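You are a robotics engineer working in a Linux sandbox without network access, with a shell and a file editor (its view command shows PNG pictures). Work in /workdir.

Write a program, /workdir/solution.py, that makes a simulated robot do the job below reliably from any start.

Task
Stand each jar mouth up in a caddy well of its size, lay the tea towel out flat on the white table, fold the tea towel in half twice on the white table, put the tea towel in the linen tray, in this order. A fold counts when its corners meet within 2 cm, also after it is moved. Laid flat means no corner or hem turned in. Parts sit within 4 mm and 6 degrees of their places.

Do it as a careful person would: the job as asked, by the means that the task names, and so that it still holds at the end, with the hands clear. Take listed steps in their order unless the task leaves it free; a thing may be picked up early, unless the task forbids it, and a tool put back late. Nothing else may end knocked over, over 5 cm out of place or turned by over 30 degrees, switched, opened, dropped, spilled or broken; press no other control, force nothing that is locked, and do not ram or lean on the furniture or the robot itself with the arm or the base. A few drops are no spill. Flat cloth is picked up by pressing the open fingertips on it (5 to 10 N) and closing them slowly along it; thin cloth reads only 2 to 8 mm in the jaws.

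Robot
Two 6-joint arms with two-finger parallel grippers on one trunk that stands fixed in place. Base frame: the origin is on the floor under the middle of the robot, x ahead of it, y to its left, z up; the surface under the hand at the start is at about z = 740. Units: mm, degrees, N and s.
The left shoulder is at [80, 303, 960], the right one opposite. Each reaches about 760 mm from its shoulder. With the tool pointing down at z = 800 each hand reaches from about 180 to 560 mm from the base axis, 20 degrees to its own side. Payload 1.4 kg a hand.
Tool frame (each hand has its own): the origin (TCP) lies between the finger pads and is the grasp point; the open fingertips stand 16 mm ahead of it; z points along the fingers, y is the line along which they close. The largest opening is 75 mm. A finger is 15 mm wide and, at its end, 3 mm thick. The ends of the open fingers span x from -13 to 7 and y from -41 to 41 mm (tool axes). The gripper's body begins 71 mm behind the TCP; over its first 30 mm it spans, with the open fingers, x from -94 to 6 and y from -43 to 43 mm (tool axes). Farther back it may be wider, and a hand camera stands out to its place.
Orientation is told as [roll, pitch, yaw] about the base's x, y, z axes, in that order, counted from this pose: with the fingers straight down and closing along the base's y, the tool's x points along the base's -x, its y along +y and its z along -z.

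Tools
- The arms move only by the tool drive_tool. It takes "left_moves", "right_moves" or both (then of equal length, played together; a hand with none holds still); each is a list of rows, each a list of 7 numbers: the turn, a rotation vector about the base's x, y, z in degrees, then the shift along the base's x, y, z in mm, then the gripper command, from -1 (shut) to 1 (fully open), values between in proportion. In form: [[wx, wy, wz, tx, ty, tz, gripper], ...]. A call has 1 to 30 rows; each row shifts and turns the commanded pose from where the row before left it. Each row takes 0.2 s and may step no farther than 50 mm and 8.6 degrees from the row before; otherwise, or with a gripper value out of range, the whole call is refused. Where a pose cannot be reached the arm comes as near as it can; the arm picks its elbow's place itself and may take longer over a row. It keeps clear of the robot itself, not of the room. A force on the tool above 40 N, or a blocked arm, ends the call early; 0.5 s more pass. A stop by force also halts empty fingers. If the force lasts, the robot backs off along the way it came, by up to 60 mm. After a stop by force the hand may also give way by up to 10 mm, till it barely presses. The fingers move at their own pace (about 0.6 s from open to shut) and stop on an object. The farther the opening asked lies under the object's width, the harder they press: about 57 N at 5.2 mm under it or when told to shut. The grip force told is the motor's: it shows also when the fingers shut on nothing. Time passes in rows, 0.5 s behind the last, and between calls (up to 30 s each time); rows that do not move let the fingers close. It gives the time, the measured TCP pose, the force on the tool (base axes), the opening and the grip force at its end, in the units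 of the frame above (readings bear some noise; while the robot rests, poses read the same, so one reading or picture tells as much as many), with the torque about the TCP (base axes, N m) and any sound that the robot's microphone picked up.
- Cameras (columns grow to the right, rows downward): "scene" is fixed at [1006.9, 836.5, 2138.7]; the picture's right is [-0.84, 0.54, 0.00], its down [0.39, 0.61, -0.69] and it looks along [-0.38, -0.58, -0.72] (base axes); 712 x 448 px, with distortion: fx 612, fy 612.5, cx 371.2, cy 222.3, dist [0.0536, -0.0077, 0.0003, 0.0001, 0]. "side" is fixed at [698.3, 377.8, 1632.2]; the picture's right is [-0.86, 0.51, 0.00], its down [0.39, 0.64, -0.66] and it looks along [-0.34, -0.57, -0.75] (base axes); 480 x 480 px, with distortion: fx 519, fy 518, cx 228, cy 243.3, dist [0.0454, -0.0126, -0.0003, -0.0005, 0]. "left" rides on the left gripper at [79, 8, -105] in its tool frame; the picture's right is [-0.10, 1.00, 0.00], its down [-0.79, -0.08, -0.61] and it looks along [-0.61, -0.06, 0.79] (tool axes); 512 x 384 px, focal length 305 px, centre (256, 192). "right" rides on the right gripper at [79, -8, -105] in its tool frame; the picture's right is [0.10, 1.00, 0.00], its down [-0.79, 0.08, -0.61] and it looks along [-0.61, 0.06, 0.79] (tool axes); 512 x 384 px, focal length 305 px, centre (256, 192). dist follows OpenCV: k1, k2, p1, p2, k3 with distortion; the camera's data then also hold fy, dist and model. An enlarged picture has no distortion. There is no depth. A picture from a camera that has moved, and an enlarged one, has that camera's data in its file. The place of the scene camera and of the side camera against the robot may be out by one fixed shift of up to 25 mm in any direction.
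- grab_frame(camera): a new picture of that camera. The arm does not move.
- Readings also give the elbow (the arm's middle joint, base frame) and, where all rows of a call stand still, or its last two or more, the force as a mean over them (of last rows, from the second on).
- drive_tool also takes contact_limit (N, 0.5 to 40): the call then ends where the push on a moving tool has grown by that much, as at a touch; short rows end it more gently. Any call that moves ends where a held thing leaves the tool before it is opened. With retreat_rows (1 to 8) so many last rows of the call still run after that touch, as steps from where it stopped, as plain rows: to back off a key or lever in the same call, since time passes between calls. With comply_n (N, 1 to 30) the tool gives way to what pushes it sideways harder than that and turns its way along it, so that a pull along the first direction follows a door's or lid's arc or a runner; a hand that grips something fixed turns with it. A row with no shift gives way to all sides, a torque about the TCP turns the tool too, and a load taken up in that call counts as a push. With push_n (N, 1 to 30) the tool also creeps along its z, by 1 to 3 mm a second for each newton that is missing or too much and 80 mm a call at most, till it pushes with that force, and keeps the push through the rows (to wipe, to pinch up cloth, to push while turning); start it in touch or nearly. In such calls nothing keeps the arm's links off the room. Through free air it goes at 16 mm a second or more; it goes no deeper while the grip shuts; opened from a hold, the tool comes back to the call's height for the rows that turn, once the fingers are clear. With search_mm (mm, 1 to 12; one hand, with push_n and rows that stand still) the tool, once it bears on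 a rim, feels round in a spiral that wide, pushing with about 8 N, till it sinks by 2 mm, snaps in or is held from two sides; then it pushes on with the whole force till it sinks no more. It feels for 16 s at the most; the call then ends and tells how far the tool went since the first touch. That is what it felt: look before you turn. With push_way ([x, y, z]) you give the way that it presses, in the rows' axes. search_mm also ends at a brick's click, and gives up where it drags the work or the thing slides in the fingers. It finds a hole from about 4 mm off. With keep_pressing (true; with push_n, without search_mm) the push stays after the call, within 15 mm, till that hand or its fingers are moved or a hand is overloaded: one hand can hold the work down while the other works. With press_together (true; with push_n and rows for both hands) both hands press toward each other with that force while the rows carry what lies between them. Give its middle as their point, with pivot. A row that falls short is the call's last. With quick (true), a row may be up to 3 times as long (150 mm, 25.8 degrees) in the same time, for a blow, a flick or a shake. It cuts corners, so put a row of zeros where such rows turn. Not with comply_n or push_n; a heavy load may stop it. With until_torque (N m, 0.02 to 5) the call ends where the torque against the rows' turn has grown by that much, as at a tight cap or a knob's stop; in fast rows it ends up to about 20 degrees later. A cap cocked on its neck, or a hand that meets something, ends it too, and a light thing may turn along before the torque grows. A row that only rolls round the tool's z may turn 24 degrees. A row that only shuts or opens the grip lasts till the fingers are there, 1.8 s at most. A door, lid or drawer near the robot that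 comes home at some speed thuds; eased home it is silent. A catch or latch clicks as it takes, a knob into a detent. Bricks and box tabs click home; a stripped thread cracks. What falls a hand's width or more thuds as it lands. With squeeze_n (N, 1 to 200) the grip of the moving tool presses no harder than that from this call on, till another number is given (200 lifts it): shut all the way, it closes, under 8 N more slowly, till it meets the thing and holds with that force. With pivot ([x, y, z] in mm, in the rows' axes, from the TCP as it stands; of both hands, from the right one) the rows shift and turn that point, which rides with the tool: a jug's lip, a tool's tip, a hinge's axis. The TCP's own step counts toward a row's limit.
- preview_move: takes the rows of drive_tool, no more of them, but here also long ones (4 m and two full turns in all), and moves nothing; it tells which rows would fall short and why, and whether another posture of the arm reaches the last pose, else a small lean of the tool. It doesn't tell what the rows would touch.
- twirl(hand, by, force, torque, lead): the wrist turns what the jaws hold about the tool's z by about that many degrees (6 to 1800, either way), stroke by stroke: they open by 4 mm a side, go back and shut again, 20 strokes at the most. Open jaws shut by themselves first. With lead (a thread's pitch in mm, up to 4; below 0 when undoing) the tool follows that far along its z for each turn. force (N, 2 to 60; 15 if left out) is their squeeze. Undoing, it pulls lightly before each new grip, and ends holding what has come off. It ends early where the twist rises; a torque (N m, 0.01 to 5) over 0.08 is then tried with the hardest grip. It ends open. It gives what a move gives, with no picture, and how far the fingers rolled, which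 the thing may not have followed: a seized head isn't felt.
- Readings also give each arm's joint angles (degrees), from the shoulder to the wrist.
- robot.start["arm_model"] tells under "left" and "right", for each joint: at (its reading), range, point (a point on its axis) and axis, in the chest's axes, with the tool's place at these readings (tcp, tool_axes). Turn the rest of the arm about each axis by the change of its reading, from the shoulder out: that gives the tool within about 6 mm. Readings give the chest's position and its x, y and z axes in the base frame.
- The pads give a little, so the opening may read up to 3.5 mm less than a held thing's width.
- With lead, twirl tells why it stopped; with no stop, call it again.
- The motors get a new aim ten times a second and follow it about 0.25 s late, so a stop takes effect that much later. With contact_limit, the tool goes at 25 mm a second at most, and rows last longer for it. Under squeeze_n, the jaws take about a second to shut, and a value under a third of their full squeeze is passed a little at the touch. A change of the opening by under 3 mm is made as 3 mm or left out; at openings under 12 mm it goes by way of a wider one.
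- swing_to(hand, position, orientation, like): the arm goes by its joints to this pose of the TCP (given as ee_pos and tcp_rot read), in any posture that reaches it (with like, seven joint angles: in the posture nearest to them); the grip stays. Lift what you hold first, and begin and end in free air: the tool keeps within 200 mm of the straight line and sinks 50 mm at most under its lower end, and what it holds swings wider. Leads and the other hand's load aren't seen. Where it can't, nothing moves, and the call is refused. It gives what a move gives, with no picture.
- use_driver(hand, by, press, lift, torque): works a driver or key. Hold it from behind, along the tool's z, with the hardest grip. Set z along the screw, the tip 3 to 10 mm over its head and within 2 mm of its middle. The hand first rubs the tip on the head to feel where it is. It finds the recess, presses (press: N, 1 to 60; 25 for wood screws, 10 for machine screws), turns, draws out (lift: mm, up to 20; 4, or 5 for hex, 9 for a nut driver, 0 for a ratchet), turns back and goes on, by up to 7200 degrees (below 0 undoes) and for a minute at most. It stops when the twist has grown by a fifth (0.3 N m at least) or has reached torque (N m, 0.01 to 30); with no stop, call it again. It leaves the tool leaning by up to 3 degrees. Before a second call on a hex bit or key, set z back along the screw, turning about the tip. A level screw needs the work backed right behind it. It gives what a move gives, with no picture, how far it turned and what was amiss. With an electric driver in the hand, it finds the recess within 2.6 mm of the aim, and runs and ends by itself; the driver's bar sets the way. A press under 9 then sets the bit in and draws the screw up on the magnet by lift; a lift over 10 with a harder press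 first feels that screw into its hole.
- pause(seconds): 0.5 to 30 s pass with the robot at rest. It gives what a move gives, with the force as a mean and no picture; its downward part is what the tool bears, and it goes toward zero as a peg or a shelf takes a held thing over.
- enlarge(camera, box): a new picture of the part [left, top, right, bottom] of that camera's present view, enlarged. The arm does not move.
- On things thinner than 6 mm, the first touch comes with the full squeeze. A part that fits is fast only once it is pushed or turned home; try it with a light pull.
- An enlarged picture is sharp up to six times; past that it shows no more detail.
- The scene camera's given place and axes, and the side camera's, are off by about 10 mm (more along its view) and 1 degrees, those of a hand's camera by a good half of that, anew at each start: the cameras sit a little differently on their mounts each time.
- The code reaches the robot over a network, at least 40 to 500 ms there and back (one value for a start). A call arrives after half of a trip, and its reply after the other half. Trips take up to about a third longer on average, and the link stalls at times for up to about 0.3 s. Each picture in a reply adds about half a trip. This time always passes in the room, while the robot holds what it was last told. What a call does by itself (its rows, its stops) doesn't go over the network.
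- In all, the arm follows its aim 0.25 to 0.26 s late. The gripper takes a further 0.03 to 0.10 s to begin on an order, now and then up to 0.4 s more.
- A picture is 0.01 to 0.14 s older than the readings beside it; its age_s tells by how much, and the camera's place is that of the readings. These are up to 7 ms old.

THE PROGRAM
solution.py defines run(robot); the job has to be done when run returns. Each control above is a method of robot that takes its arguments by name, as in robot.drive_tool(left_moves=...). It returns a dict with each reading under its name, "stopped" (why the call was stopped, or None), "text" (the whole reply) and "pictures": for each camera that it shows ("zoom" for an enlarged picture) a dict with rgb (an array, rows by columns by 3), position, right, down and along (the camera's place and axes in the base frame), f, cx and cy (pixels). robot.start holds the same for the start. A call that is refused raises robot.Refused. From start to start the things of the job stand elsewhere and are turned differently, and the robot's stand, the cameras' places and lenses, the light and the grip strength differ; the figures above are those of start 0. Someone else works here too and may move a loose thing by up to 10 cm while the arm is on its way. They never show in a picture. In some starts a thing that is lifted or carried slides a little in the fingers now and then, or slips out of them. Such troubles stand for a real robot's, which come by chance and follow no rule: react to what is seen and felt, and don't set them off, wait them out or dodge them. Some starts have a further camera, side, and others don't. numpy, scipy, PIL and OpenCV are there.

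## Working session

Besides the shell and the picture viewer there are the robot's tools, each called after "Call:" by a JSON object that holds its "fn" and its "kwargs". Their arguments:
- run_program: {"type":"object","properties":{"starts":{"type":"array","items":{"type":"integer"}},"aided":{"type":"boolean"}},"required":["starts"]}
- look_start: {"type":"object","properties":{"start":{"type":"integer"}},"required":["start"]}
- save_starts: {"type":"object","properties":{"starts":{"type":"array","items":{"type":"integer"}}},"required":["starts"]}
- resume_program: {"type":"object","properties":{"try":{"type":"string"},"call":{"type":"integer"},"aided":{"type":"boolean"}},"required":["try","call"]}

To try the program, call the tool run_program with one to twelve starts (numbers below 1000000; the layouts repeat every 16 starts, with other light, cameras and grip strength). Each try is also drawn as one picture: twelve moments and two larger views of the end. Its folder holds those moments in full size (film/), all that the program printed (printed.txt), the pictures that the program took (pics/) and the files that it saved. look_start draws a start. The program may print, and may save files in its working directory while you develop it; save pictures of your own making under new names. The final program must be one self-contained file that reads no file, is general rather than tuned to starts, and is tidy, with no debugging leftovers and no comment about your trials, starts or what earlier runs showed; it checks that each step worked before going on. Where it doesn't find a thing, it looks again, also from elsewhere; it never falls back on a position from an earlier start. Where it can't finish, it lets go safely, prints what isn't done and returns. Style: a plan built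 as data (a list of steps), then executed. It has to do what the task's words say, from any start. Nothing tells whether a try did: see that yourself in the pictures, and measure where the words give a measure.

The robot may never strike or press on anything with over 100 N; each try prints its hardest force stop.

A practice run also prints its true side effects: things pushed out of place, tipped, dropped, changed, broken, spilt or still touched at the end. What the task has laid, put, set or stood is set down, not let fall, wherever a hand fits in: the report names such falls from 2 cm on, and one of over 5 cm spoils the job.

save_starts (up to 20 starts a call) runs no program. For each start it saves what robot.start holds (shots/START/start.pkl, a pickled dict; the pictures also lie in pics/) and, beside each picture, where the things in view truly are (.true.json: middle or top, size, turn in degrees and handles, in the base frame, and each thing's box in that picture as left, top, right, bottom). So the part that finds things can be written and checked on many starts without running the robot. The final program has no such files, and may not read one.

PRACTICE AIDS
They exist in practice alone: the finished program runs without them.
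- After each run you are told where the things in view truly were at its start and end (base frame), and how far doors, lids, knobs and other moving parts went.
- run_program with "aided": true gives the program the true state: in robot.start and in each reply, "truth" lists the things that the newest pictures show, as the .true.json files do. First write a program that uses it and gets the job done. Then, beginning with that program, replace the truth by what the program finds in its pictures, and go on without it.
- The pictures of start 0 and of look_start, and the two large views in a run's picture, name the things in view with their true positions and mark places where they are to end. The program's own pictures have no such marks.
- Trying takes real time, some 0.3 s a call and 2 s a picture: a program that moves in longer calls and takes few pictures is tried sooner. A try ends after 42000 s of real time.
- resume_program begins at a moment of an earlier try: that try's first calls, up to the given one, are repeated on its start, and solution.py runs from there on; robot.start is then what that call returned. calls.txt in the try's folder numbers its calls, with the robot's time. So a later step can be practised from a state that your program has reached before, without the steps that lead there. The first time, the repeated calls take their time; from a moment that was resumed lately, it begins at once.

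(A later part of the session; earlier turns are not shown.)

```bash
cd /workdir; cat src/74*
```

```text
# -------------------------------------------------------------- spreading, folding and putting away

GRIP_INWARD, SLIDE_LAG = 13.0, 7 * DEG
CREASE_ROLL, DRAG_COSTS = 14.0, {70: 0, 30: 4, -70: 22}
TRUE_CORNER, ALIGNED = 7.5, 11.0
HOOK_ABOVE = np.array([25, 21, 18, 16, 15, 15, 14, 10, 7, 5, 5])
HOOK_AHEAD = np.array([13, 13, 10, 8, 8, 8, 8, 10, 14, 18, 18])
HOOK_TILT = np.array([0, 2, 16, 26, 26, 26, 26, 26, 20, 14, 12]) * DEG
HOOK_ROLL = np.array([0, 0, 18, 45, 65, 65, 65, 67, 73, 82, 85]) * DEG


def reach_cost(room, arm, points):
    """Roughly how awkward it is for a hand to work at some points."""
    radius = norm((points - arm.base)[..., :2])
    free = [room.free_space(at_height(points, z)) - needed for z, needed in ((TABLE_Z + 50, 25), (TRUNK_BOTTOM + 25, 35))]
    return 3 * np.exp(-np.min([*free, (625 - radius) / 3, (radius - 190) / 2], axis=0).clip(min=-200) / 15)


def working_cost(room, arms, points):
    """Roughly how awkward it is for one or two hands to work at their points at the same time."""
    cost = sum(reach_cost(room, arm, spots) for arm, spots in zip(arms, points))
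    if len(arms) == 2:
        forearms = ([(spots + share * (arm.base - spots))[..., :2] for share in (0, 0.22, 0.45)]
                    for arm, spots in zip(arms, points))
        cost += 3 * np.exp((140 - np.min([norm(a - b) for a, b in itertools.product(*forearms)], axis=0)) / 35)
        line, middle = points[0] - points[1], (points[0] + points[1]) / 2
        best_line = np.pi / 2 - 0.7 * bearing(middle)
        cost += (wrap(bearing(line) - best_line, np.pi) * 600 / (norm(line) + 1)) ** 2
    return cost


def hook_cost(arm, point, inward):
    """How awkward it is for a hand to lie on its side at a point, with its fingers pointing `inward`."""
    spoke = (point - arm.base)[..., :2]
    beyond = np.minimum(abs(norm(spoke) - 455) - 160, 200)
    return (wrap(arm.side * (bearing(spoke) - bearing(inward)) - 66 * DEG) / (12 * DEG)) ** 2 + 4 * np.exp(beyond / 25)


def far_cost(arm, point, line, reach):
    """How awkward it is to pinch along a line beyond `reach`, where the hand has to lean, which it can only across that line."""
    spoke = at_height(point - arm.base, 0.0)
    return 3 * np.exp(np.minimum(norm(spoke) - reach - 100 * norm(np.cross(unit(spoke), unit(line))), 200) / 25)


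def crowding_cost(gaps):
    """How awkward it is for the towel to lie with such gaps between its outline and all else."""
    return 3 * np.exp((12.0 - gaps.min(axis=-1).astype(float)) / 15)


def best_places(room, outline, facing, cost_of, count=5):
    """Poses (cost, middle, axes) for a shape on the table: clear of all else, and little turned.

    The outline is given in the shape's own axes, which now have the heading `facing`. `cost_of`
    is handed a function that places such points in all poses, and gives the further cost of each.
    """
    middles, axes = table_points(room.table, 20), turn_about(2, np.arange(0, 360, 10) * DEG)
    middles = middles[room.open_table(middles) > 70]

    def placed(points):
        return middles[:, None, None] + at_height(points, 0.0) @ np.swapaxes(axes, 1, 2)

    grid = Grid(room.table.middle, 800, 5)
    gaps = sample(np.float32(room.open_table(at_height(grid.points, TABLE_Z))), grid.to_cells(placed(outline)), -300)
    costs = crowding_cost(gaps) + 1.5 * wrap(bearing(axes[..., 0]) - facing) ** 2 + cost_of(placed)
    for _ in range(count if len(middles) else 0):
        spot, turn = np.unravel_index(costs.argmin(), costs.shape)
        yield costs[spot, turn], middles[spot], axes[turn]
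        costs[np.outer(norm(middles - middles[spot]) < 50, axes[:, :, 0] @ axes[turn, :, 0] > 0.9)] = np.inf


def laying_track(start, end, way, hang, kind):
    """Lifts cloth that hangs this far clear of the table, halts there, then trails it down taut along `way`."""
    heights = [hang + 20, hang - 6, *kind.drop + (hang - kind.drop) * np.array([0.78, 0.45, 0.04, 0])]
    descent = end - np.outer([1, 0.94, 0.6, 0.32, 0.1, 0], (hang + kind.drag) * way) + np.outer(heights, UP)
    rise = np.array([[0, 0], [0.02, 0.12], [0.22, 0.45], [0.58, 0.8], [1, 1]])
    return np.vstack([start + (descent[0] - start) * rise[:, [0, 0, 1]], descent])


def round_shoulder(arm, track):
    """The track with its rise bent round an arm's shoulder, and the angle by which the arm swivels."""
    ends, track = at_height(track[[0, TOP]] - arm.base, 0.0), track.copy()
    swivels, radii = (np.interp([0.28, 0.62], (0, 1), values) for values in (bearing(ends), norm(ends)))
    track[2:TOP] = at_height(arm.base + heading(swivels) * np.maximum(radii, 390)[:, None], track[2:TOP, 2] + 30)
    return track, np.diff(bearing(ends))[0]


def laying_pulls(arms, kind, grips, outwards, along, track, way, span=None):
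    """The pulls that take a held line along a track and turn it across `way`, and a cost for crossed arms and wide turns."""
    track, swivel = round_shoulder(arms[0], track) if len(arms) == 1 else (track, 0.0)
    places, turn = (grips - grips.mean(axis=0)) @ along, swivel + wrap(bearing(left_of(way)) - bearing(along) - swivel)
    parted = places * span / np.ptp(places) if span else places
    turns, is_past_top = np.interp(np.arange(len(track)), [1, TOP], [0, turn]), np.arange(len(track)) > TOP
    line = heading(bearing(along) + turns)
    pulls = [Pull(arm, kind, track + line * np.where(is_past_top, late, early)[:, None], bearing(outward) + turns,
                  (12 if span else 28) * way + 6 * np.sign(late) * line[-1] + 11 * UP)
             for arm, outward, early, late in zip(arms, outwards, places, parted)]
    twisting = np.exp((abs(turn) - 100 * DEG) / (5 * DEG)) * (len(arms) == 2)
    return pulls, np.exp(5 * (line @ unit(arms[0].base - arms[-1].base)).max()) + twisting


def lays(station, grips, outwards, along, size, kind, span=None, hook=None):
    """Ways to pinch the towel at some points, lift it and lay it on the table with the held line leading.

    The cloth comes to lie left of that line, which runs `along`, and is expected to have this size,
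    along the line and across it. With a `span`, two hands pull it taut and part by that much at most.
    `hook` is the number of the hand that lies on its side, if one does.
    """
    room, front, options = station.room, size[1] / 2, []
    hang = np.hypot(size[1], size[0] / 2 * (len(grips) == 1)) - (18 if kind is MIDDLE_PINCH else GRIP_INWARD)
    ahead, behind = max(0.3 * kind.drag, 0), max(0.7 * kind.drag, -60)
    outline = rectangle_outline((front + (ahead + behind) / 2, size[0] / 2), 0, 40, None, 0).points + [(ahead - behind) / 2, 0, 0]

    def cost_of(arms, placed):
        sides = np.linspace(-0.5, 0.5, len(arms)) * (span or np.ptp(grips @ along))
        stops = [placed([(x, y) for x in (front, -front, front - hang - kind.drag)]) for y in sides]
        cost, ends = working_cost(room, arms, stops).sum(axis=-1), placed([(front - 15, 0), (15 - front, 0)])
        if hook is not None:
            cost += hook_cost(arms[hook], stops[hook], stops[1 - hook] - stops[hook]).mean(axis=-1)
        elif kind is not MIDDLE_PINCH and (size[0] > size[1] or len(arms) == 1):
            cost += 2 * working_cost(room, station.arms, [ends, ends[..., ::-1, :]]).min(axis=-1)
        return cost

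    for arms in itertools.permutations(station.arms, len(grips)):
        if hook is not None and arms[hook].side * (grips[hook] - grips[1 - hook])[1] < 0:
            continue
        for placing, middle, axes in best_places(room, outline, bearing(along) - np.pi / 2, partial(cost_of, arms)):
            way = axes[:, 0]
            track = laying_track(grips.mean(axis=0), middle + (front - 18) * way, way, hang, kind)
            pulls, crossing = laying_pulls(arms, kind, grips, outwards, along, track, way, span)
            options.append(Option(working_cost(room, arms, grips) + placing + crossing, pulls))
    return options


def corner_grip(towel, corners, end, along, inward, depth):
    """Where and towards which side to pinch the end from which a hem runs `along`, and the true corner there, if any."""
    for corner in corners:
        hems = corner.hems[np.argsort(corner.hems @ -along)]
        if norm(corner.corner - end) < 30 and hems[0] @ along > 0.85:
            return at_height(corner.corner + [depth, GRIP_INWARD] @ hems, TABLE_Z), -hems[0], replace(corner, half=48)
    x, y = np.array([along, inward]) @ (towel.points - end).T
    across = y[(abs(x - depth) < 8) & (y > -25)].min(initial=25) + GRIP_INWARD
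    return end + across * inward + along * (x[(abs(y - across) < 6) & (x > -25)].min(initial=25) + depth), -along, None


def hem_spreads(station, towel, corners, hem, kind):
    """Ways to hang the towel from the ends of a straight stretch of its outline, and to lay it down."""
    along = unit(hem.end - hem.start)
    grips, outwards, marks = zip(*(corner_grip(towel, corners, end, way * along, left_of(along), kind.depth)
                                   for end, way in ((hem.start, 1), (hem.end, -1))))
    size = (TOWEL_LENGTH, TOWEL_WIDTH) if norm(hem.end - hem.start) > TOWEL_WIDTH + 15 else (TOWEL_WIDTH, TOWEL_LENGTH)
    options = lays(station, np.array(grips), outwards, unit(grips[1] - grips[0]), size, kind, size[0] - 2 * kind.depth + 25)
    for option in options:
        for pull, mark in zip(option.pulls, marks):
            pull.mark = mark
    return options


def tip_spreads(station, towel, tips):
    """Ways to stretch the towel between two of its tips or, by one tip, to bring it within reach of both hands."""
    kind, outwards = replace(TOP_LAYER_PINCH, strictness=0.5), np.array([towel.outward(tip, 70) for tip in tips])
    grips = tips - kind.depth * outwards
    if len(tips) == 1:
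        return lays(station, grips, outwards, left_of(outwards[0]), (TOWEL_WIDTH / 2, TOWEL_LENGTH), kind)
    return [option for order in ([0, 1], [1, 0]) for option in lays(
        station, grips[order], outwards[order], unit(grips[order[1]] - grips[order[0]]),
        (TOWEL_LENGTH + 50, TOWEL_WIDTH), kind, TOWEL_LENGTH + 45)]


def spreads(station, towel, kind, true_corners, shunned, wanted):
    """Lists of ways to open the towel, the most promising first. They take it at the `wanted` points and not at the `shunned` ones."""
    def count(points, ends):
        return sum((norm(points - end) < 75).sum() for end in ends)

    def cost(hem):
        ends = hem.start, hem.end
        return hem.flaw / 8 + 8 * min(count(shunned, [end]) for end in ends) - 12 * count(wanted, ends)

    hems = [hem for hem in towel.hems() if hem.alignment > 0.28 and 220 < norm(hem.end - hem.start) < 1.05 * TOWEL_LENGTH]
    yield [replace(option, cost=option.cost + cost(hem) + penalty) for hem in hems for drag, penalty in DRAG_COSTS.items()
           for option in hem_spreads(station, towel, true_corners, hem, replace(kind, drag=drag))]
    pairs = sorted(itertools.combinations(towel.tips(), 2), key=lambda pair: -norm(pair[0] - pair[1]))
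    for tips in [pair for pair in pairs if not all(count(shunned, [tip]) for tip in pair)][:3] + [[tip] for tip in towel.tips()]:
        yield tip_spreads(station, towel, np.array(tips))


def middle_lines(corners):
    """The shorter middle line of an oblong, either way round: its ends, its direction and the size of the half."""
    sides = side_lengths(corners)
    for side in np.argsort(sides)[:2]:
        first, second, third, fourth = np.roll(corners, -side, axis=0)
        ends = np.array([first + fourth, second + third]) / 2
        yield ends, unit(ends[1] - ends[0]), (sides[side], sides[side - 1] / 2)


def halvings(station, oblong):
    """Ways to halve the flat towel: lifted by its middle line and pulled taut, it hangs and lies down folded."""
    options = []
    for ends, along, size in middle_lines(oblong.corners):
        inwards, across = np.array([along, -along]), left_of(along)
        for option in lays(station, ends + 18 * inwards, [across] * 2, along, size, MIDDLE_PINCH, size[0] - 14):
            for pull, end, inward in zip(option.pulls, ends, inwards):
                pull.mark = Patch(at_height(end - 5 * CHECK * across, CLOTH_Z), np.array([across, inward]), oblong.pale, (5 * CHECK, 26))
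            options.append(option)
    return options


def hook_pull(pull, pinch):
    """A pull made over for a hook. The crease forms ahead of it, and the other hand has cloth gathered in its jaws."""
    line = unit(at_height(pull.track - pinch.track, 0.0))
    ahead = left_of(line) * np.sign(left_of(line[-1]) @ pull.sweep)
    track = pull.track + np.outer(HOOK_ABOVE, UP) + HOOK_AHEAD[:, None] * ahead
    track[:2, 2] = TABLE_Z + np.array([27, 35])
    sense = np.sign(left_of(line[-1]) @ ahead[-1])
    return Pull(pull.arm, HOOK, track, np.unwrap(bearing(line)), 45 * line[-1] + 14 * UP, tilt=HOOK_TILT, roll=-sense * HOOK_ROLL)


def hooking_pulls(hook, helper):
    """The pulls that bring a hook to the start of its own, from the corner that its mark counts from."""
    corner, (along, inward) = at_height(hook.mark.corner, TABLE_Z), hook.mark.hems
    axes, entry = np.array([along, inward, UP]), (corner - hook.track[0]) @ along + 70
    plough = [*[(entry, -80, 30)] * 2, (entry, -72, 3), (entry, 10, 3), (0.6 * entry, 6, 2), (0, 0, 0), (0, 0, 0)]
    peel = [(15, 52, 0), (15, 48, 12), *[(23, 30, 55)] * 3, (21, 30, 45), (17, 36, DOUBLE_CORNER_PINCH.drop)]
    outward = np.full(len(peel), bearing(-inward))
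    return [Pull(hook.arm, HOOK, hook.track[0] + plough @ axes, outward, 0 * UP, flips=hook.flips),
            Pull(helper, DOUBLE_CORNER_PINCH, corner + peel @ axes, outward, 12 * UP - 10 * along, replace(hook.mark, spot=(26, 26)))]


def doublings(station, oblong):
    """Ways to fold the halved towel again by its middle line, laying it away from the robot with the hook's camera behind."""
    ends, along, size = max(middle_lines(oblong.corners), key=lambda line: -left_of(line[1])[0])
    order, near, options, hooking = np.argsort(ends @ oblong.creases[0]), left_of(along), [], None
    edge, inward = ends[order[0]], unit(ends[order[1]] - ends[order[0]])
    mark = Patch(at_height(edge + 4 * CHECK * near, CLOTH_Z + 3), np.array([-near, inward]), oblong.pale, (4 * CHECK, 26))
    grips = ends + np.outer(np.array([28, 42])[order] * [1, -1], along) + CREASE_ROLL * near
    for drag, penalty in ((CREASE_PINCH.drag, 0), (70, 8)):
        for option in lays(station, grips, [near] * 2, along, size, replace(CREASE_PINCH, drag=drag), size[0] - 48, order[0]):
            pinch = replace(option.pulls[order[1]], mark=replace(mark, spot=(4 * CHECK, 140)))
            hook = replace(hook_pull(option.pulls[order[0]], pinch), mark=mark, flips=(np.pi * (near @ left_of(inward) < 0),))
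            hooking = hooking or Hooking(station, *hooking_pulls(hook, pinch.arm))
            if hooking.cost > 1e3:
                return []
            options.append(Option(option.cost + penalty, [hook, pinch, hooking], Doubling))
    return options


def nudges(station, ledge, layers):
    """Ways to draw the uppermost of some layers out over a ledge."""
    top, pin = ledge.top, min(ledge.width - 5, 26)
    spot = top.corner + [NUDGE.opening / 2 + 1.5 - pin, ledge.place] @ top.hems - layers * LAYER / 2 * UP
    pull = partial(Pull, kind=replace(NUDGE, cant=1.5 * DEG * layers), track=np.array([spot] * 2), sweep=10 * UP,
                   outward=np.full(2, bearing(-top.hems[0])), mark=replace(top, spot=(45, 45), half=42))
    return [Option(reach_cost(station.room, arm, spot), [pull(arm)], Nudge) for arm in station.arms]


def towings(station, oblong):
    """Ways to tow the folded towel over a long side of the tray and into it, by the middle of its second crease."""
    tray, front = station.room.tray, oblong.creases[-1]
    edge = at_height(oblong.middle + oblong.half[0] * front, station.room.floor(oblong.middle))
    way = tray.axes[:, 1] * np.sign(tray.axes[:, 1] @ (tray.middle - oblong.middle + 100 * front))
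    start, end = edge - 35 * front, at_height(tray.middle, TRAY_FLOOR) + (oblong.half[0] - 12) * way
    curve = CubicHermiteSpline([0, 1], [start, end], norm(end - start) * np.array([front, way]))
    shares = [0, 0, 0.07, 0.15, 0.3, 0.47, 0.64, 0.79, 0.91, 1]
    track = curve(shares) + np.outer([19, 19, 24, 38, 47, 47, 46, 40, 30, SCOOP.drop], UP)
    track[0] += 40 * front
    headings, tilts = np.unwrap(bearing(curve(shares, 1))), np.array([0, 0, 0, 0, -3, -8, -14, -20, -26, -30]) * DEG
    return [Option(reach_cost(station.room, arm, track).max(), [Pull(arm, SCOOP, track, headings, 8 * way + 14 * UP, tilt=tilts)], Towing)
            for arm in station.arms if np.ptp(headings) < 50 * DEG]


def halving_cost(station, placed):
    """How awkward it is to halve the flat towel."""
    spots = [placed([(x, 0)]) for x in (TOWEL_WIDTH / 2 - 20, 20 - TOWEL_WIDTH / 2)]
    return 2 * np.min([working_cost(station.room, arms, spots).sum(axis=-1) for arms in itertools.permutations(station.arms)], axis=0)


def towing_cost(station, placed):
    """How crooked the way into the tray is for the folded towel."""
    tray, middle, edge = station.room.tray, placed([(0, 0)])[..., 0, :], placed([(TOWEL_WIDTH / 4, 0)])[..., 0, :]
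    onward = bearing(tray.middle - edge)
    return 25 * (wrap(onward - bearing(edge - middle)) ** 2 + wrap(onward - bearing(tray.axes[:, 1]), np.pi) ** 2)


def doubling_cost(offset, station, placed):
    """How awkward it is to fold the halved towel, whose upper layer lies off by `offset` along its own y.

    The fold shifts that layer towards the robot at the far corner, so it had best lie off the other way.
    """
    costs = []
    for hook, helper in itertools.permutations(station.arms):
        spots = [(-70, 0), (55, 0), (55, 100), (-45, 140), (-110, 70), (-200, 80), (-200, -40), (-290, 80), (-290, -40)]
        edge, crease, beside, corner, entry, *hand = np.moveaxis(placed(spots * np.array([1, -hook.side])), -2, 0)
        inward, room_for_hand = crease - edge, station.room.free_space(at_height(hand, TABLE_Z + 75)).min(axis=0)
        costs.append(sum(hook_cost(hook, point, inward) / 2 for point in (edge, entry))
                     + far_cost(helper, crease, beside - crease, 545) + far_cost(helper, corner, inward, 510)
                     + sum(reach_cost(station.room, helper, point) for point in (crease, corner)) + 3 * np.exp((30 - room_for_hand) / 20))
    return np.min(costs, axis=0) + 1.2 * (abs(offset) + np.diff(placed([(0, offset), (0, 0)]), axis=-2)[..., 0, 0])


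def resting_pulls(station, oblong, middles, turns):
    """Pulls that move the towel along with some middles and turns.

    One hand does it for four layers, which turn less than it does. A single layer is kept taut by its diagonal.
    """
    facing, half = bearing(oblong.axes[:, 0]), oblong.half - 25
    if len(oblong.creases) == 2:
        yield from ([Pull(arm, WIDE_TOUCH, middles, facing + np.pi / 2 + 1.15 * turns, 10 * UP)] for arm in station.arms)
        return
    for angle in np.arange(0, 360, 15) * DEG if len(oblong.creases) else bearing(square([-1, 1]) * half).ravel():
        radius, headings = (half / (abs(heading(angle)[:2]) + 1e-6)).min(), facing + angle + turns
        spokes = heading(headings) * (radius + 5 * np.sign(np.arange(len(turns))))[:, None]
        yield [Pull(arm, RESTING_TOUCH, track, (headings + headings.mean() + np.pi) / 2, 10 * UP)
               for arm, track in zip(station.arms, [middles + spokes, middles - spokes])]


def better_places(station, oblong, ways, cost_of, gain):
    """Up to two poses (cost, middle, axes) in which the towel lies better for one of the `ways`, by `gain` at least."""
    def haul_cost(moved):
        haul = best_haul(station, sorted(ways(station, moved))[:8], enough=2)
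        return haul.cost / 2 if haul else np.inf

    def placed(points):
        return oblong.middle + at_height(points, 0.0) @ oblong.axes.T

    outline, places, present = rectangle_outline(oblong.half, 0, 40, None, 0).points, [], haul_cost(oblong)
    limit = cost_of(station, placed) + min(crowding_cost(station.room.open_table(placed(outline))), 10) + present - gain
    for cost, *pose in best_places(station.room, outline, bearing(oblong.axes[:, 0]), partial(cost_of, station), 30):
        if cost + min(present, 10) > limit or len(places) == 2:
            break
        cost += haul_cost(oblong.moved(*pose))
        places += [(cost, *pose)] * int(cost < limit)
    return places


def slides(station, oblong, places, part):
    """Ways to slide and turn the towel to one of some places, or a part of the way there."""
    room, options, shares = station.room, [], np.linspace(0, 1, 6)
    middle, facing, outline = oblong.middle, bearing(oblong.axes[:, 0]), rectangle_outline(oblong.half, 0, 40, None, 0).points
    for placing, goal, goal_axes in places:
        turn = np.clip(part * wrap(bearing(goal_axes[:, 0]) - facing), -95 * DEG, 95 * DEG)
        turns, middles = shares * (turn + np.clip(turn, -SLIDE_LAG, SLIDE_LAG)), middle + np.outer(part * shares, goal - middle)
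        swept = middles[:, None] + outline @ np.swapaxes(turn_about(2, facing + turns), 1, 2)
        placing += 3 * np.exp(-room.open_table(swept).min() / 10)
        for pulls in resting_pulls(station, oblong, middles, turns):
            arms, tracks = [pull.arm for pull in pulls], [pull.track for pull in pulls]
            crossing = np.exp(-5 * unit(tracks[0] - tracks[-1])[:, 1].min())
            options.append(Option(placing + crossing + working_cost(room, arms, tracks).max(), pulls, Slide))
    return sorted(options)[:40]


@dataclass
class Shape:
    """The creases of an oblong, its least and greatest short and long sides, and how ragged it may be."""
    creases: int
    least: tuple
    most: tuple
    raggedness: float

    def fits(self, towel, slack=0):
        return ((towel.sides + slack > self.least) & (towel.sides - slack < self.most)).all() and towel.raggedness - slack < self.raggedness


FLAT = Shape(0, (296, 374), (325, 404), 17)
HALVED = Shape(1, (175, 295), (205, 328), 20)
QUARTERED = Shape(2, (125, 165), (177, 215), 24)


class TowelWork:
    """The steps with the towel. After each haul it is looked at anew; its `ways` are kept as an Oblong wants them."""

    def __init__(self, station):
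        self.station, self.held, self.ways = station, np.zeros((0, 3)), np.zeros((1, 3))
        self.allowed_flaw, self.offset = TRUE_CORNER, 0.0

    @cached_property
    def towel(self):
        return see_towel(self.station, self.station.room.towel)

    @property
    def oblong(self):
        return Oblong(self.towel.corners, self.ways)

    def corners(self):
        """The corners that lie flat on the table, and the places of those that do not; none unless the towel is nearly open."""
        found = single_corners(self.station, self.towel) if FLAT.fits(self.towel, slack=12) else []
        return ([corner for corner, flaw in found if flaw < self.allowed_flaw],
                np.reshape([corner.corner for corner, flaw in found if flaw >= self.allowed_flaw], (-1, 3)))

    def lies_flat(self):
        if not FLAT.fits(self.towel) or len(self.corners()[0]) < 4:
            return False
        self.ways = unit(sum(corner.pale for corner in self.corners()[0]))[None]
        return True

    def is_folded(self, shape, slack=0):
        return len(self.ways) == shape.creases + 1 and shape.fits(self.towel, slack)

    def haul(self, choices):
        """Carries out the best haul from the first list of ways that has a feasible one; returns it if it goes through."""
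        station, towel = self.station, self.towel
        haul = next(filter(None, (best_haul(station, options) for options in choices)), None)
        del self.towel
        if not haul:
            raise Trouble("the tea towel is out of reach")
        repeats = min((norm(self.held - pull.track[0]) < 75).sum() for pull in haul.pulls.values())
        self.held, station.room.towel = np.zeros((0, 3)), table_points(station.room.table)[:, :2]
        try:
            haul.run(towel)
        except Trouble:
            station.let_go()
            return None
        tracks = [pull.track[min(TOP + 2, len(pull.track) - 2):] for pull in haul.pulls.values()]
        self.held = at_height([track[-1] for track in tracks] * (repeats + 1), TABLE_Z)
        self.ways = self.ways @ turn_about(2, -haul.turn)
        laid = surroundings(np.linspace(tracks[0], tracks[-1], 6), 70)[:, :2]
        station.room.towel = towel.footprint if isinstance(haul, Nudge) else laid
        return haul

    def haul_in_place(self, ways, cost_of, patience):
        """Carries out one of the `ways`, or else a slide, if the towel lies awkwardly for them."""
        station, oblong = self.station, self.oblong
        self.ways, slide = oblong.ways, partial(slides, station, oblong, better_places(station, oblong, ways, cost_of, 3.0 * 1.8 ** patience))
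        return self.haul(choice() for choice in (partial(slide, 1), partial(slide, 0.5), partial(ways, station, oblong)))

    def fold(self, ways, cost_of, patience):
        haul = self.haul_in_place(ways, cost_of, patience)
        if haul and not isinstance(haul, Slide):
            self.ways = np.vstack([self.ways, haul.lay])
        return haul

    def align(self, shape):
        """Nudges the top layer of the folded towel till it covers those under it, as long as that helps."""
        station, totals = self.station, []
        while self.is_folded(shape, slack=18):
            corners = self.oblong.loose_corners(station.room.floor(self.oblong.middle))
            ledges = [ledge for corner in corners for ledge in see_corner(station, corner).ledges()]
            widest = max(ledges, key=lambda ledge: ledge.width)
            totals.append(sum(ledge.width for ledge in ledges))
            options = nudges(station, widest, 2 ** shape.creases)
            if widest.width > ALIGNED and totals[-1] < min(totals[:-2], default=np.inf) - 3 and best_haul(station, options):
                self.haul([options])
            elif self.is_folded(shape) and widest.width < 21:
                self.offset = np.clip(sum(ledge.width * ledge.top.hems[0] for ledge in ledges) @ self.oblong.axes[:, 1], -12, 12)
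                return
            else:
                break
        raise Trouble("the corners of the folded tea towel do not meet")

    def spread(self):
        """A towel that lies in a heap with a straight outline is taken by its top layer every other time."""
        is_peeling = False
        for _ in range(12):
            if self.lies_flat():
                return
            true_corners, flawed = self.corners()
            self.allowed_flaw += 0.5 * FLAT.fits(self.towel)
            is_peeling = not is_peeling and self.towel.area < 0.62 * TOWEL_AREA and self.towel.raggedness < 30
            self.haul(spreads(self.station, self.towel, TOP_LAYER_PINCH if is_peeling else CORNER_PINCH, true_corners, self.held, flawed))
        if not self.lies_flat():
            raise Trouble("the tea towel does not come to lie flat")

    def halve(self):
        for attempt in range(5):
            if self.lies_flat():
                self.fold(halvings, halving_cost, attempt)
        self.align(HALVED)

    def quarter(self):
        for attempt in range(6):
            if self.is_folded(HALVED, slack=18) and not self.fold(doublings, partial(doubling_cost, self.offset), attempt):
                self.align(HALVED)
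        self.align(QUARTERED)

    def stow(self):
        station, room = self.station, self.station.room
        for attempt in range(9):
            locate_tray(station, station.overlook(station.arms, room.tray.middle + square_steps(240, 60)))
            if not self.is_folded(QUARTERED, slack=18):
                raise Trouble("the folds have come apart")
            if room.tray.outside(self.towel.outline).max() < 0:
                self.align(QUARTERED)
                return
            self.haul_in_place(towings, towing_cost, attempt)
        raise Trouble("the tea towel does not lie within the tray")
```

```bash
cd /workdir; cat src/80*; cat src/10*; cat src/20*
```

```text
# ---------------------------------------------------------------------------------------- the plan

@dataclass
class Step:
    """A part of the job. If it fails and has tries left, the work goes on `back` steps before it."""
    aim: str
    action: Callable
    tries: int = 1
    back: int = 0


def make_plan(station):
    towel = TowelWork(station)
    return [
        Step("find the things on the table", partial(survey, station), tries=3),
        Step("stand the jars in the caddy", partial(stand_jars, station)),
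        Step("lay the tea towel out flat", towel.spread, tries=2),
        Step("fold the tea towel in half", towel.halve, tries=4, back=1),
        Step("fold the tea towel in half again", towel.quarter, tries=3, back=2),
        Step("put the tea towel in the linen tray", towel.stow, tries=3, back=3),
        Step("take the hands clear", station.park, tries=2),
    ]


def run(robot):
    station = Station(robot)
    plan, done = make_plan(station), 0
    while done < len(plan):
        step = plan[done]
        try:
            step.action()
            done += 1
        except (Trouble, ValueError, IndexError, cv2.error) as trouble:
            step.tries -= 1
            with suppress(Trouble):
                station.let_go()
                station.park()
            if not step.tries:
                print(f"Not done: {'; '.join(step.aim for step in plan[done:-1] or plan[-1:])} ({trouble}).")
                return
            done -= step.back
# --------------------------------------------------------------------------------------------- arm

SHOULDER_OUT, UPPER_ARM, FOREARM, WRIST_LINK = 20.0, 264.0, 252.25, 74.0
FOREARM_BEND = 13.76 * DEG
WRIST_TO_TCP = np.array([44.0, 0.0, 166.4])
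JOINT_LOW = np.array([-146, -86, 24, -87, -87, -117]) * DEG
JOINT_HIGH = np.array([146, 116, 172, 87, 87, 117]) * DEG
JOINT_RESERVE = np.array([6, 5, 7, 3, 5, 3]) * DEG
LEAST_WRIST_OUT = 80.0
STIFFNESS = np.array([80.0, 80.0, 80.0, 10.0, 10.0, 10.0])  # N m per radian of lag
FRICTION_LAG = np.array([0.35, 0.75, 0.5, 0.8, 0.8, 0.85]) * DEG
FRICTION_PER_LOAD = np.array([0, 0.05, 0.08, 0, 0, 0]) * DEG
GEAR_PLAY = np.array([0.19, 0.04, 0.05, 0.08, 0.06, 0.05]) * DEG
SAG_PER_LOAD = np.array([0, 0.05, 0.05, 0.45, 0.45, 0]) * DEG
FULL_OPENING = 75.0
FINGERTIP = np.array([0.0, 0.0, 16.0])
CAMERA_MOUNT = {
    "left": (np.array([79.3, 7.9, -104.7]), from_rotvec(np.array([-28.45, -31.37, 91.73]) * DEG)),
    "right": (np.array([79.3, -7.9, -104.7]), from_rotvec(np.array([-30.55, -27.72, 81.1]) * DEG)),
}

# Balls (x, y, z, radius; tool axes) that cover the hand. A finger's y counts from its pad.
FINGER_BALLS = np.array([
    [-1, 1.5, 13, 3], [4, 2, 6, 3], [-11, 2, 5, 3], [2, 4, -12, 5], [-20, 4, -13, 5],
    [-1, 8, -34, 8], [-36, 8, -33, 8], [-6, 12, -58, 13], [-42, 12, -57, 13], [-80, 12, -61, 13]])
HAND_BALLS = np.array([
    [-20, -22, -85, 28], [-20, 22, -85, 28], [-68, -22, -85, 28], [-68, 22, -85, 28],
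    [-50, 0, -122, 42], [-44, 0, -166, 36], [-44, 0, -205, 38],
    [88, 0, -117, 27], [52, 0, -126, 12], [18, 0, -136, 12]])
LIMB_RADII = np.array([46, 46, 46, 46, 46, 46, 46, 66, 52, 50, 46])
LIMB_SWAY = 8.0
FINGER_COUNT = 2 * len(FINGER_BALLS)
HAND_COUNT = FINGER_COUNT + len(HAND_BALLS)

TRUNK_MIDDLE, TRUNK_HALF = np.array([57.0, 0.0]), np.array([123.0, 463.0])
TRUNK_BOTTOM, TRUNK_TOP = 838.0, 892.0
MAST_PLACE, MAST_RADIUS = np.array([-40.0, 0.0]), 35.0


class Arm:
    """Kinematics of one arm, with what has been learnt of its joints and its camera.

    Joint angles are the true ones unless a name says `read`. The motors' readings differ from
    them by fixed offsets, by sag under gravity and by gear play.
    """

    def __init__(self, name, reading):
        self.name = name
        self.side = 1 if name == "left" else -1
        self.base = np.array([60.0, 300.0 * self.side, 960.0])
        self.offset = np.zeros(6)
        self.mount_error = np.zeros(6)
        self.sense = np.zeros(6)
        self.friction = np.ones(6)
        self.take(reading)
        self.aim = self.read.copy()
        self.opening = self.width

    def take(self, reading):
        position = np.array(reading[self.name + "_ee_pos"], float)
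        turn = Rotation.from_euler("xyz", reading[self.name + "_tcp_rot"], degrees=True)
        self.read = self.inverse(position, turn.as_matrix() @ attitude(0, 0))
        self.angles = list(reading[self.name + "_joint angles"])
        self.width = reading[self.name + "_width"]
        self.grip_force = reading[self.name + "_grip_force"]
        self.force = np.array(reading[self.name + "_ft_force"], float)

    @property
    def joints(self):
        return self.to_true(self.read, self.sense)

    @property
    def pose(self):
        return self.forward(self.joints)

    @property
    def tip(self):
        return self.tip_at(self.joints)

    def tip_at(self, q):
        position, tool = self.forward(q)
        return position + tool @ FINGERTIP

    def to_true(self, read, sense):
        return read + self.offset + SAG_PER_LOAD * self.gravity_load(read) - GEAR_PLAY * sense

    def to_read(self, joints, sense):
        return joints - self.offset - SAG_PER_LOAD * self.gravity_load(joints) + GEAR_PLAY * sense

    def dead_band(self, joints):
        """How far each joint trails its command while it moves."""
        return self.friction * (FRICTION_LAG + FRICTION_PER_LOAD * abs(self.gravity_load(joints)))

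    def chain(self, q):
        """A point on each joint's axis, those axes, and the tool's pose."""
        q = np.moveaxis(np.asarray(q, float), -1, 0)
        swivel = turn_about(2, q[0])
        out, across = swivel[..., 0], swivel[..., 1]

        def link(length, pitch):
            return length * (np.sin(pitch)[..., None] * out + np.cos(pitch)[..., None] * UP)

        shoulder = self.base + SHOULDER_OUT * out
        elbow = shoulder + link(UPPER_ARM, q[1])
        wrist = elbow + link(FOREARM, q[1] + q[2] - FOREARM_BEND)
        pitched = swivel @ turn_about(1, q[1] + q[2] + q[3])
        hub = wrist + WRIST_LINK * pitched[..., 2]
        tool = pitched @ turn_about(0, q[4]) @ turn_about(2, q[5])
        points = np.stack([self.base + 0 * out, shoulder, elbow, wrist, hub, hub], axis=-2)
        axes = np.stack([swivel[..., 2], across, across, across, pitched[..., 0], tool[..., 2]], -2)
        return points, axes, hub + tool @ WRIST_TO_TCP, tool

    def forward(self, q):
        return self.chain(q)[2:]

    def inverse(self, position, tool):
        """Joint angles for tool poses; the elbow comes out straight where they are too far."""
        hub = position - tool @ WRIST_TO_TCP - self.base
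        swivel = bearing(hub)
        local = turn_about(2, -swivel) @ tool
        pitch = np.arctan2(local[..., 0, 2], local[..., 2, 2]) % (2 * np.pi)
        out = norm(hub[..., :2]) - SHOULDER_OUT - WRIST_LINK * np.sin(pitch)
        up = hub[..., 2] - WRIST_LINK * np.cos(pitch)
        cosine = (out ** 2 + up ** 2 - UPPER_ARM ** 2 - FOREARM ** 2) / (2 * UPPER_ARM * FOREARM)
        bend = np.arccos(np.clip(cosine, -1, 1))
        shoulder = np.arctan2(out, up) - np.arctan2(
            FOREARM * np.sin(bend), UPPER_ARM + FOREARM * np.cos(bend))
        elbow = bend + FOREARM_BEND
        return np.stack([swivel, shoulder, elbow, pitch - shoulder - elbow,
                         np.arcsin(np.clip(-local[..., 1, 2], -1, 1)),
                         np.arctan2(local[..., 1, 0], local[..., 1, 1])], axis=-1)

    def reach_tip(self, tip, tool):
        """Joint angles that bring the point between the fingertips to `tip`."""
        return self.inverse(tip - tool @ FINGERTIP, tool)

    def shift_tip(self, q, shift):
        """Postures like q with the fingertips shifted; the hand leans over where the joints would run out."""
        leans = np.outer(np.arange(0, 40, 2), [1, -1]).reshape(-1, *[1] * q.ndim) * DEG
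        postures = self.reach_tip(self.tip_at(q) + shift, self.forward(q + leans * np.eye(6)[3])[1])
        slack = np.minimum(self.slack(postures), np.minimum(self.slack(q), 0) - DEG)
        return np.take_along_axis(postures, slack.argmax(axis=0)[None, ..., None], axis=0)[0]

    def slack(self, q):
        """The least angle that any joint has left of its working range; below 0 out of reach."""
        read = q - self.offset
        pitches = np.cumsum(read[..., 1:4], axis=-1) - [0, FOREARM_BEND, 0]
        wrist_out = SHOULDER_OUT + np.sin(pitches) @ [UPPER_ARM, FOREARM, WRIST_LINK]
        ranges = np.minimum(read - JOINT_LOW, JOINT_HIGH - read) - JOINT_RESERVE
        return np.minimum(ranges.min(axis=-1), (wrist_out - LEAST_WRIST_OUT) / UPPER_ARM)

    def jacobian(self, q, point):
        """How a point that rides on the tool shifts, and how the tool turns, with each joint."""
        points, axes, _, _ = self.chain(q)
        return np.vstack([np.cross(axes, point - points).T, axes.T])

    def gravity_load(self, q):
        """The torque of the arm's own weight on each joint, in N m."""
        points, axes, _, tool = self.chain(q)
        middles = (points[..., 1:4, :] + points[..., 2:5, :]) / 2
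        links = [(middles[..., 0, :], 1.5, 2), (middles[..., 1, :], 1.0, 3),
                 (middles[..., 2, :], 0.8, 4), (points[..., 4, :] + 70 * tool[..., 2], 0.8, 6)]
        load = np.zeros(np.shape(q))
        for middle, mass, carriers in links:
            moment = np.cross(middle[..., None, :] - points, -9.81e-3 * mass * UP)
            load[..., :carriers] += (moment * axes).sum(axis=-1)[..., :carriers]
        return load

    def camera_in_tool(self):
        place, axes = CAMERA_MOUNT[self.name]
        return place + self.mount_error[:3], from_rotvec(self.mount_error[3:]) @ axes

    def camera(self, q):
        position, tool = self.forward(q)
        place, axes = self.camera_in_tool()
        return position + tool @ place, tool @ axes

    def balls(self, q, opening):
        """Centres and radii of balls that cover the fingers, the hand and the arm, in this order."""
        points, axes, position, tool = self.chain(q)
        finger = FINGER_BALLS + [0, opening / 2, 0, 0]
        hand = np.vstack([finger, finger * [1, -1, 1, 1], HAND_BALLS])
        shoulder, elbow, wrist, hub = np.moveaxis(points[..., 1:5, :], -2, 0)
        crest = elbow + 55 * unit(np.cross(wrist - elbow, axes[..., 2, :]))
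        limb = [hub - 65 * axes[..., 4, :]]
        limb += [wrist + t * (crest - wrist) for t in np.linspace(0, 1, 6)]
        limb += [elbow + t * (shoulder - elbow) for t in np.linspace(0, 0.6, 4)]
        centres = position[..., None, :] + hand[:, :3] @ np.swapaxes(tool, -1, -2)
        return (np.concatenate([centres, np.stack(limb, axis=-2)], axis=-2),
                np.concatenate([hand[:, 3], LIMB_RADII]))

    def own_gap(self, centres, radii):
        """Distance from the hand to the arm's own shoulder."""
        return (norm(centres - self.base) - radii)[..., :HAND_COUNT].min(axis=-1) - 80


# ------------------------------------------------------------------------------------------ motion

ROW_SHIFT, ROW_TURN, ROWS_PER_CALL = 48.0, 8.3 * DEG, 30


def row_lengths(arm, joints):
    """The length of each step of a joint path, in rows at full speed."""
    position, tool = arm.forward(joints)
    turn = norm(to_rotvec(tool[1:] @ np.swapaxes(tool[:-1], 1, 2)))
    swing = abs(np.diff(joints, axis=0)).max(axis=1) / 1.3
    return np.maximum(norm(np.diff(position, axis=0)) / ROW_SHIFT, np.maximum(turn, swing) / ROW_TURN)


def resample(values, stations, wanted):
    return np.stack([np.interp(wanted, stations, column) for column in np.transpose(values)], axis=1)


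class Rig:
    """Moves the two arms along joint paths, making up for the friction of their soft joints."""

    def __init__(self, robot):
        self.robot = robot
        self.arms = [Arm(name, robot.start) for name in ("left", "right")]

    def other(self, arm):
        return self.arms[arm is self.arms[0]]

    def call(self, control, **arguments):
        try:
            reply = getattr(self.robot, control)(**arguments)
        except self.robot.Refused as refusal:
            raise Trouble(f"{control} was refused: {refusal}") from refusal
        if "left_ee_pos" in reply:
            for arm in self.arms:
                arm.take(reply)
        return reply

    def send(self, aims, openings=None, **options):
        """Commands, for each arm, a series of joint aims (as read), one row each, and perhaps of openings.

        Returns why the arms did not get through it, if they did not.
        """
        series = {}
        for arm, joints in aims.items():
            jaws = np.full(len(joints), arm.opening) if openings is None else openings
            series[arm] = np.column_stack([[arm.aim, *np.clip(joints, JOINT_LOW, JOINT_HIGH)], [jaws[0], *jaws]])
        while True:
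            lengths = np.max([row_lengths(arm, s[:, :6]) for arm, s in series.items()], axis=0)
            if lengths.max() <= 1:
                break
            steps = np.hstack([0] + [i + np.arange(1, n + 1) / n for i, n in enumerate(lengths // 1 + 1)])
            series = {arm: resample(s, np.arange(len(s)), steps) for arm, s in series.items()}
        for first in range(0, len(lengths), ROWS_PER_CALL):
            parts = {arm: s[first:first + ROWS_PER_CALL + 1] for arm, s in series.items()}
            reply = self.call("drive_tool", **options, **{arm.name + "_moves": self.rows(arm, part) for arm, part in parts.items()})
            for arm, part in parts.items():
                arm.aim, arm.opening = part[-1, :6], part[-1, 6]
            fault = reply["stopped"] or next((key for key in reply if "out of reach" in key), None)
            if fault:
                for arm in self.arms:
                    self.resync(arm)
                if "left the tool" in fault:
                    raise Slip("something slipped from the fingers")
                return fault
        return None

    @staticmethod
    def rows(arm, series):
        position, tool = arm.forward(series[:, :6])
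        turns = to_rotvec(tool[1:] @ np.swapaxes(tool[:-1], 1, 2)) / DEG
        grips = np.clip(2 * series[1:, 6] / FULL_OPENING - 1, -1, 1)
        return np.column_stack([turns, np.diff(position, axis=0), grips]).tolist()

    def follow(self, paths, speed=1.0, press=0.0, rest=1, sliding=False, opening=None):
        """Runs equally long joint paths together; `press` is a downward force and `opening` that of the jaws at their end."""
        paths = {arm: np.vstack([arm.joints, path]) for arm, path in paths.items()}
        lengths = np.max([row_lengths(arm, path) for arm, path in paths.items()], axis=0)
        stations = np.concatenate([[0], np.cumsum(lengths + 1e-6)])
        pace = np.concatenate([[0.6], np.ones(int(stations[-1] / (0.92 * speed))), [0.55, 0.2]])
        wanted = stations[-1] * np.cumsum(pace) / pace.sum()
        aims, steady = {}, {}
        for arm, path in paths.items():
            joints = resample(path, stations, wanted)
            senses = self.senses(path[0], joints, arm.sense)
            aim = arm.to_read(joints, senses) + senses * arm.dead_band(joints)
            torque = arm.jacobian(joints[-1], arm.forward(joints[-1])[0])[2] * -press / 1000
            aims[arm] = np.vstack([aim + sliding * torque / STIFFNESS] + [aim[-1] + torque / STIFFNESS] * rest)
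            arm.sense = senses[-1]
            steady[arm] = (joints[-1] - joints[max(len(joints) - 6, 0)]) * arm.sense > 3 * DEG
        shares = np.pad(wanted / wanted[-1], (1, rest), constant_values=(0, 1))[:-1]
        fault = self.send(aims, opening and arm.opening + shares * (opening - arm.opening))
        if fault and any(norm(arm.tip - arm.tip_at(path[-1])) > 35 for arm, path in paths.items()):
            raise Trouble(f"a move fell short: {fault}")
        if not (press or fault):
            for arm, moved in steady.items():
                ratio = (arm.aim - arm.read) * arm.sense / arm.dead_band(arm.read)
                arm.friction[moved] *= np.clip(ratio[moved], 0.6, 1.6) ** 0.2

    @staticmethod
    def senses(start, joints, sense):
        """The direction in which each joint is travelling at each point of a path."""
        farthest, senses = start, []
        for q in joints:
            sense = np.where(abs(q - farthest) > 0.08 * DEG, np.sign(q - farthest), sense)
            farthest = np.where((q - farthest) * sense > 0, q, farthest)
            senses.append(sense)
        return np.array(senses)

    def settle(self, goals, within=1.0, point=FINGERTIP, tries=4):
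        """Nudges sticking joints till a point on each tool is that near to where it should be."""
        for _ in range(tries):
            aims = {}
            for arm, goal in goals.items():
                (position, tool), (wanted, axes) = arm.pose, arm.forward(goal)
                error = goal - arm.joints
                near = norm(position + tool @ point - wanted - axes @ point) < within
                if near and abs(error).max() < within * 0.8 * DEG:
                    continue
                moving = abs(error) > 0.07 * DEG
                sense = np.where(moving, np.sign(error), arm.sense)
                reversal = (sense - arm.sense) * (0.85 * arm.dead_band(goal) + GEAR_PLAY)
                aims[arm] = [arm.aim + moving * error + reversal] * 2
                arm.sense = sense
            if not aims:
                return
            self.send(aims)

    def set_jaws(self, openings, **options):
        for arm, opening in openings.items():
            arm.opening = opening
        self.send({arm: [arm.aim] * 2 for arm in openings}, **options)

    def resync(self, arm):
        """Makes the command known again after a call that has shifted it by itself."""
        position, tool = arm.forward(arm.read)
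        angles = Rotation.from_matrix(tool @ attitude(0, 0).T).as_euler("xyz", degrees=True)
        arm.aim, arm.sense = arm.read.copy(), np.zeros(6)
        self.call("swing_to", hand=arm.name, position=position.tolist(), orientation=angles.tolist(),
                  like=arm.angles)

    def wait(self, seconds):
        self.call("pause", seconds=seconds)
```

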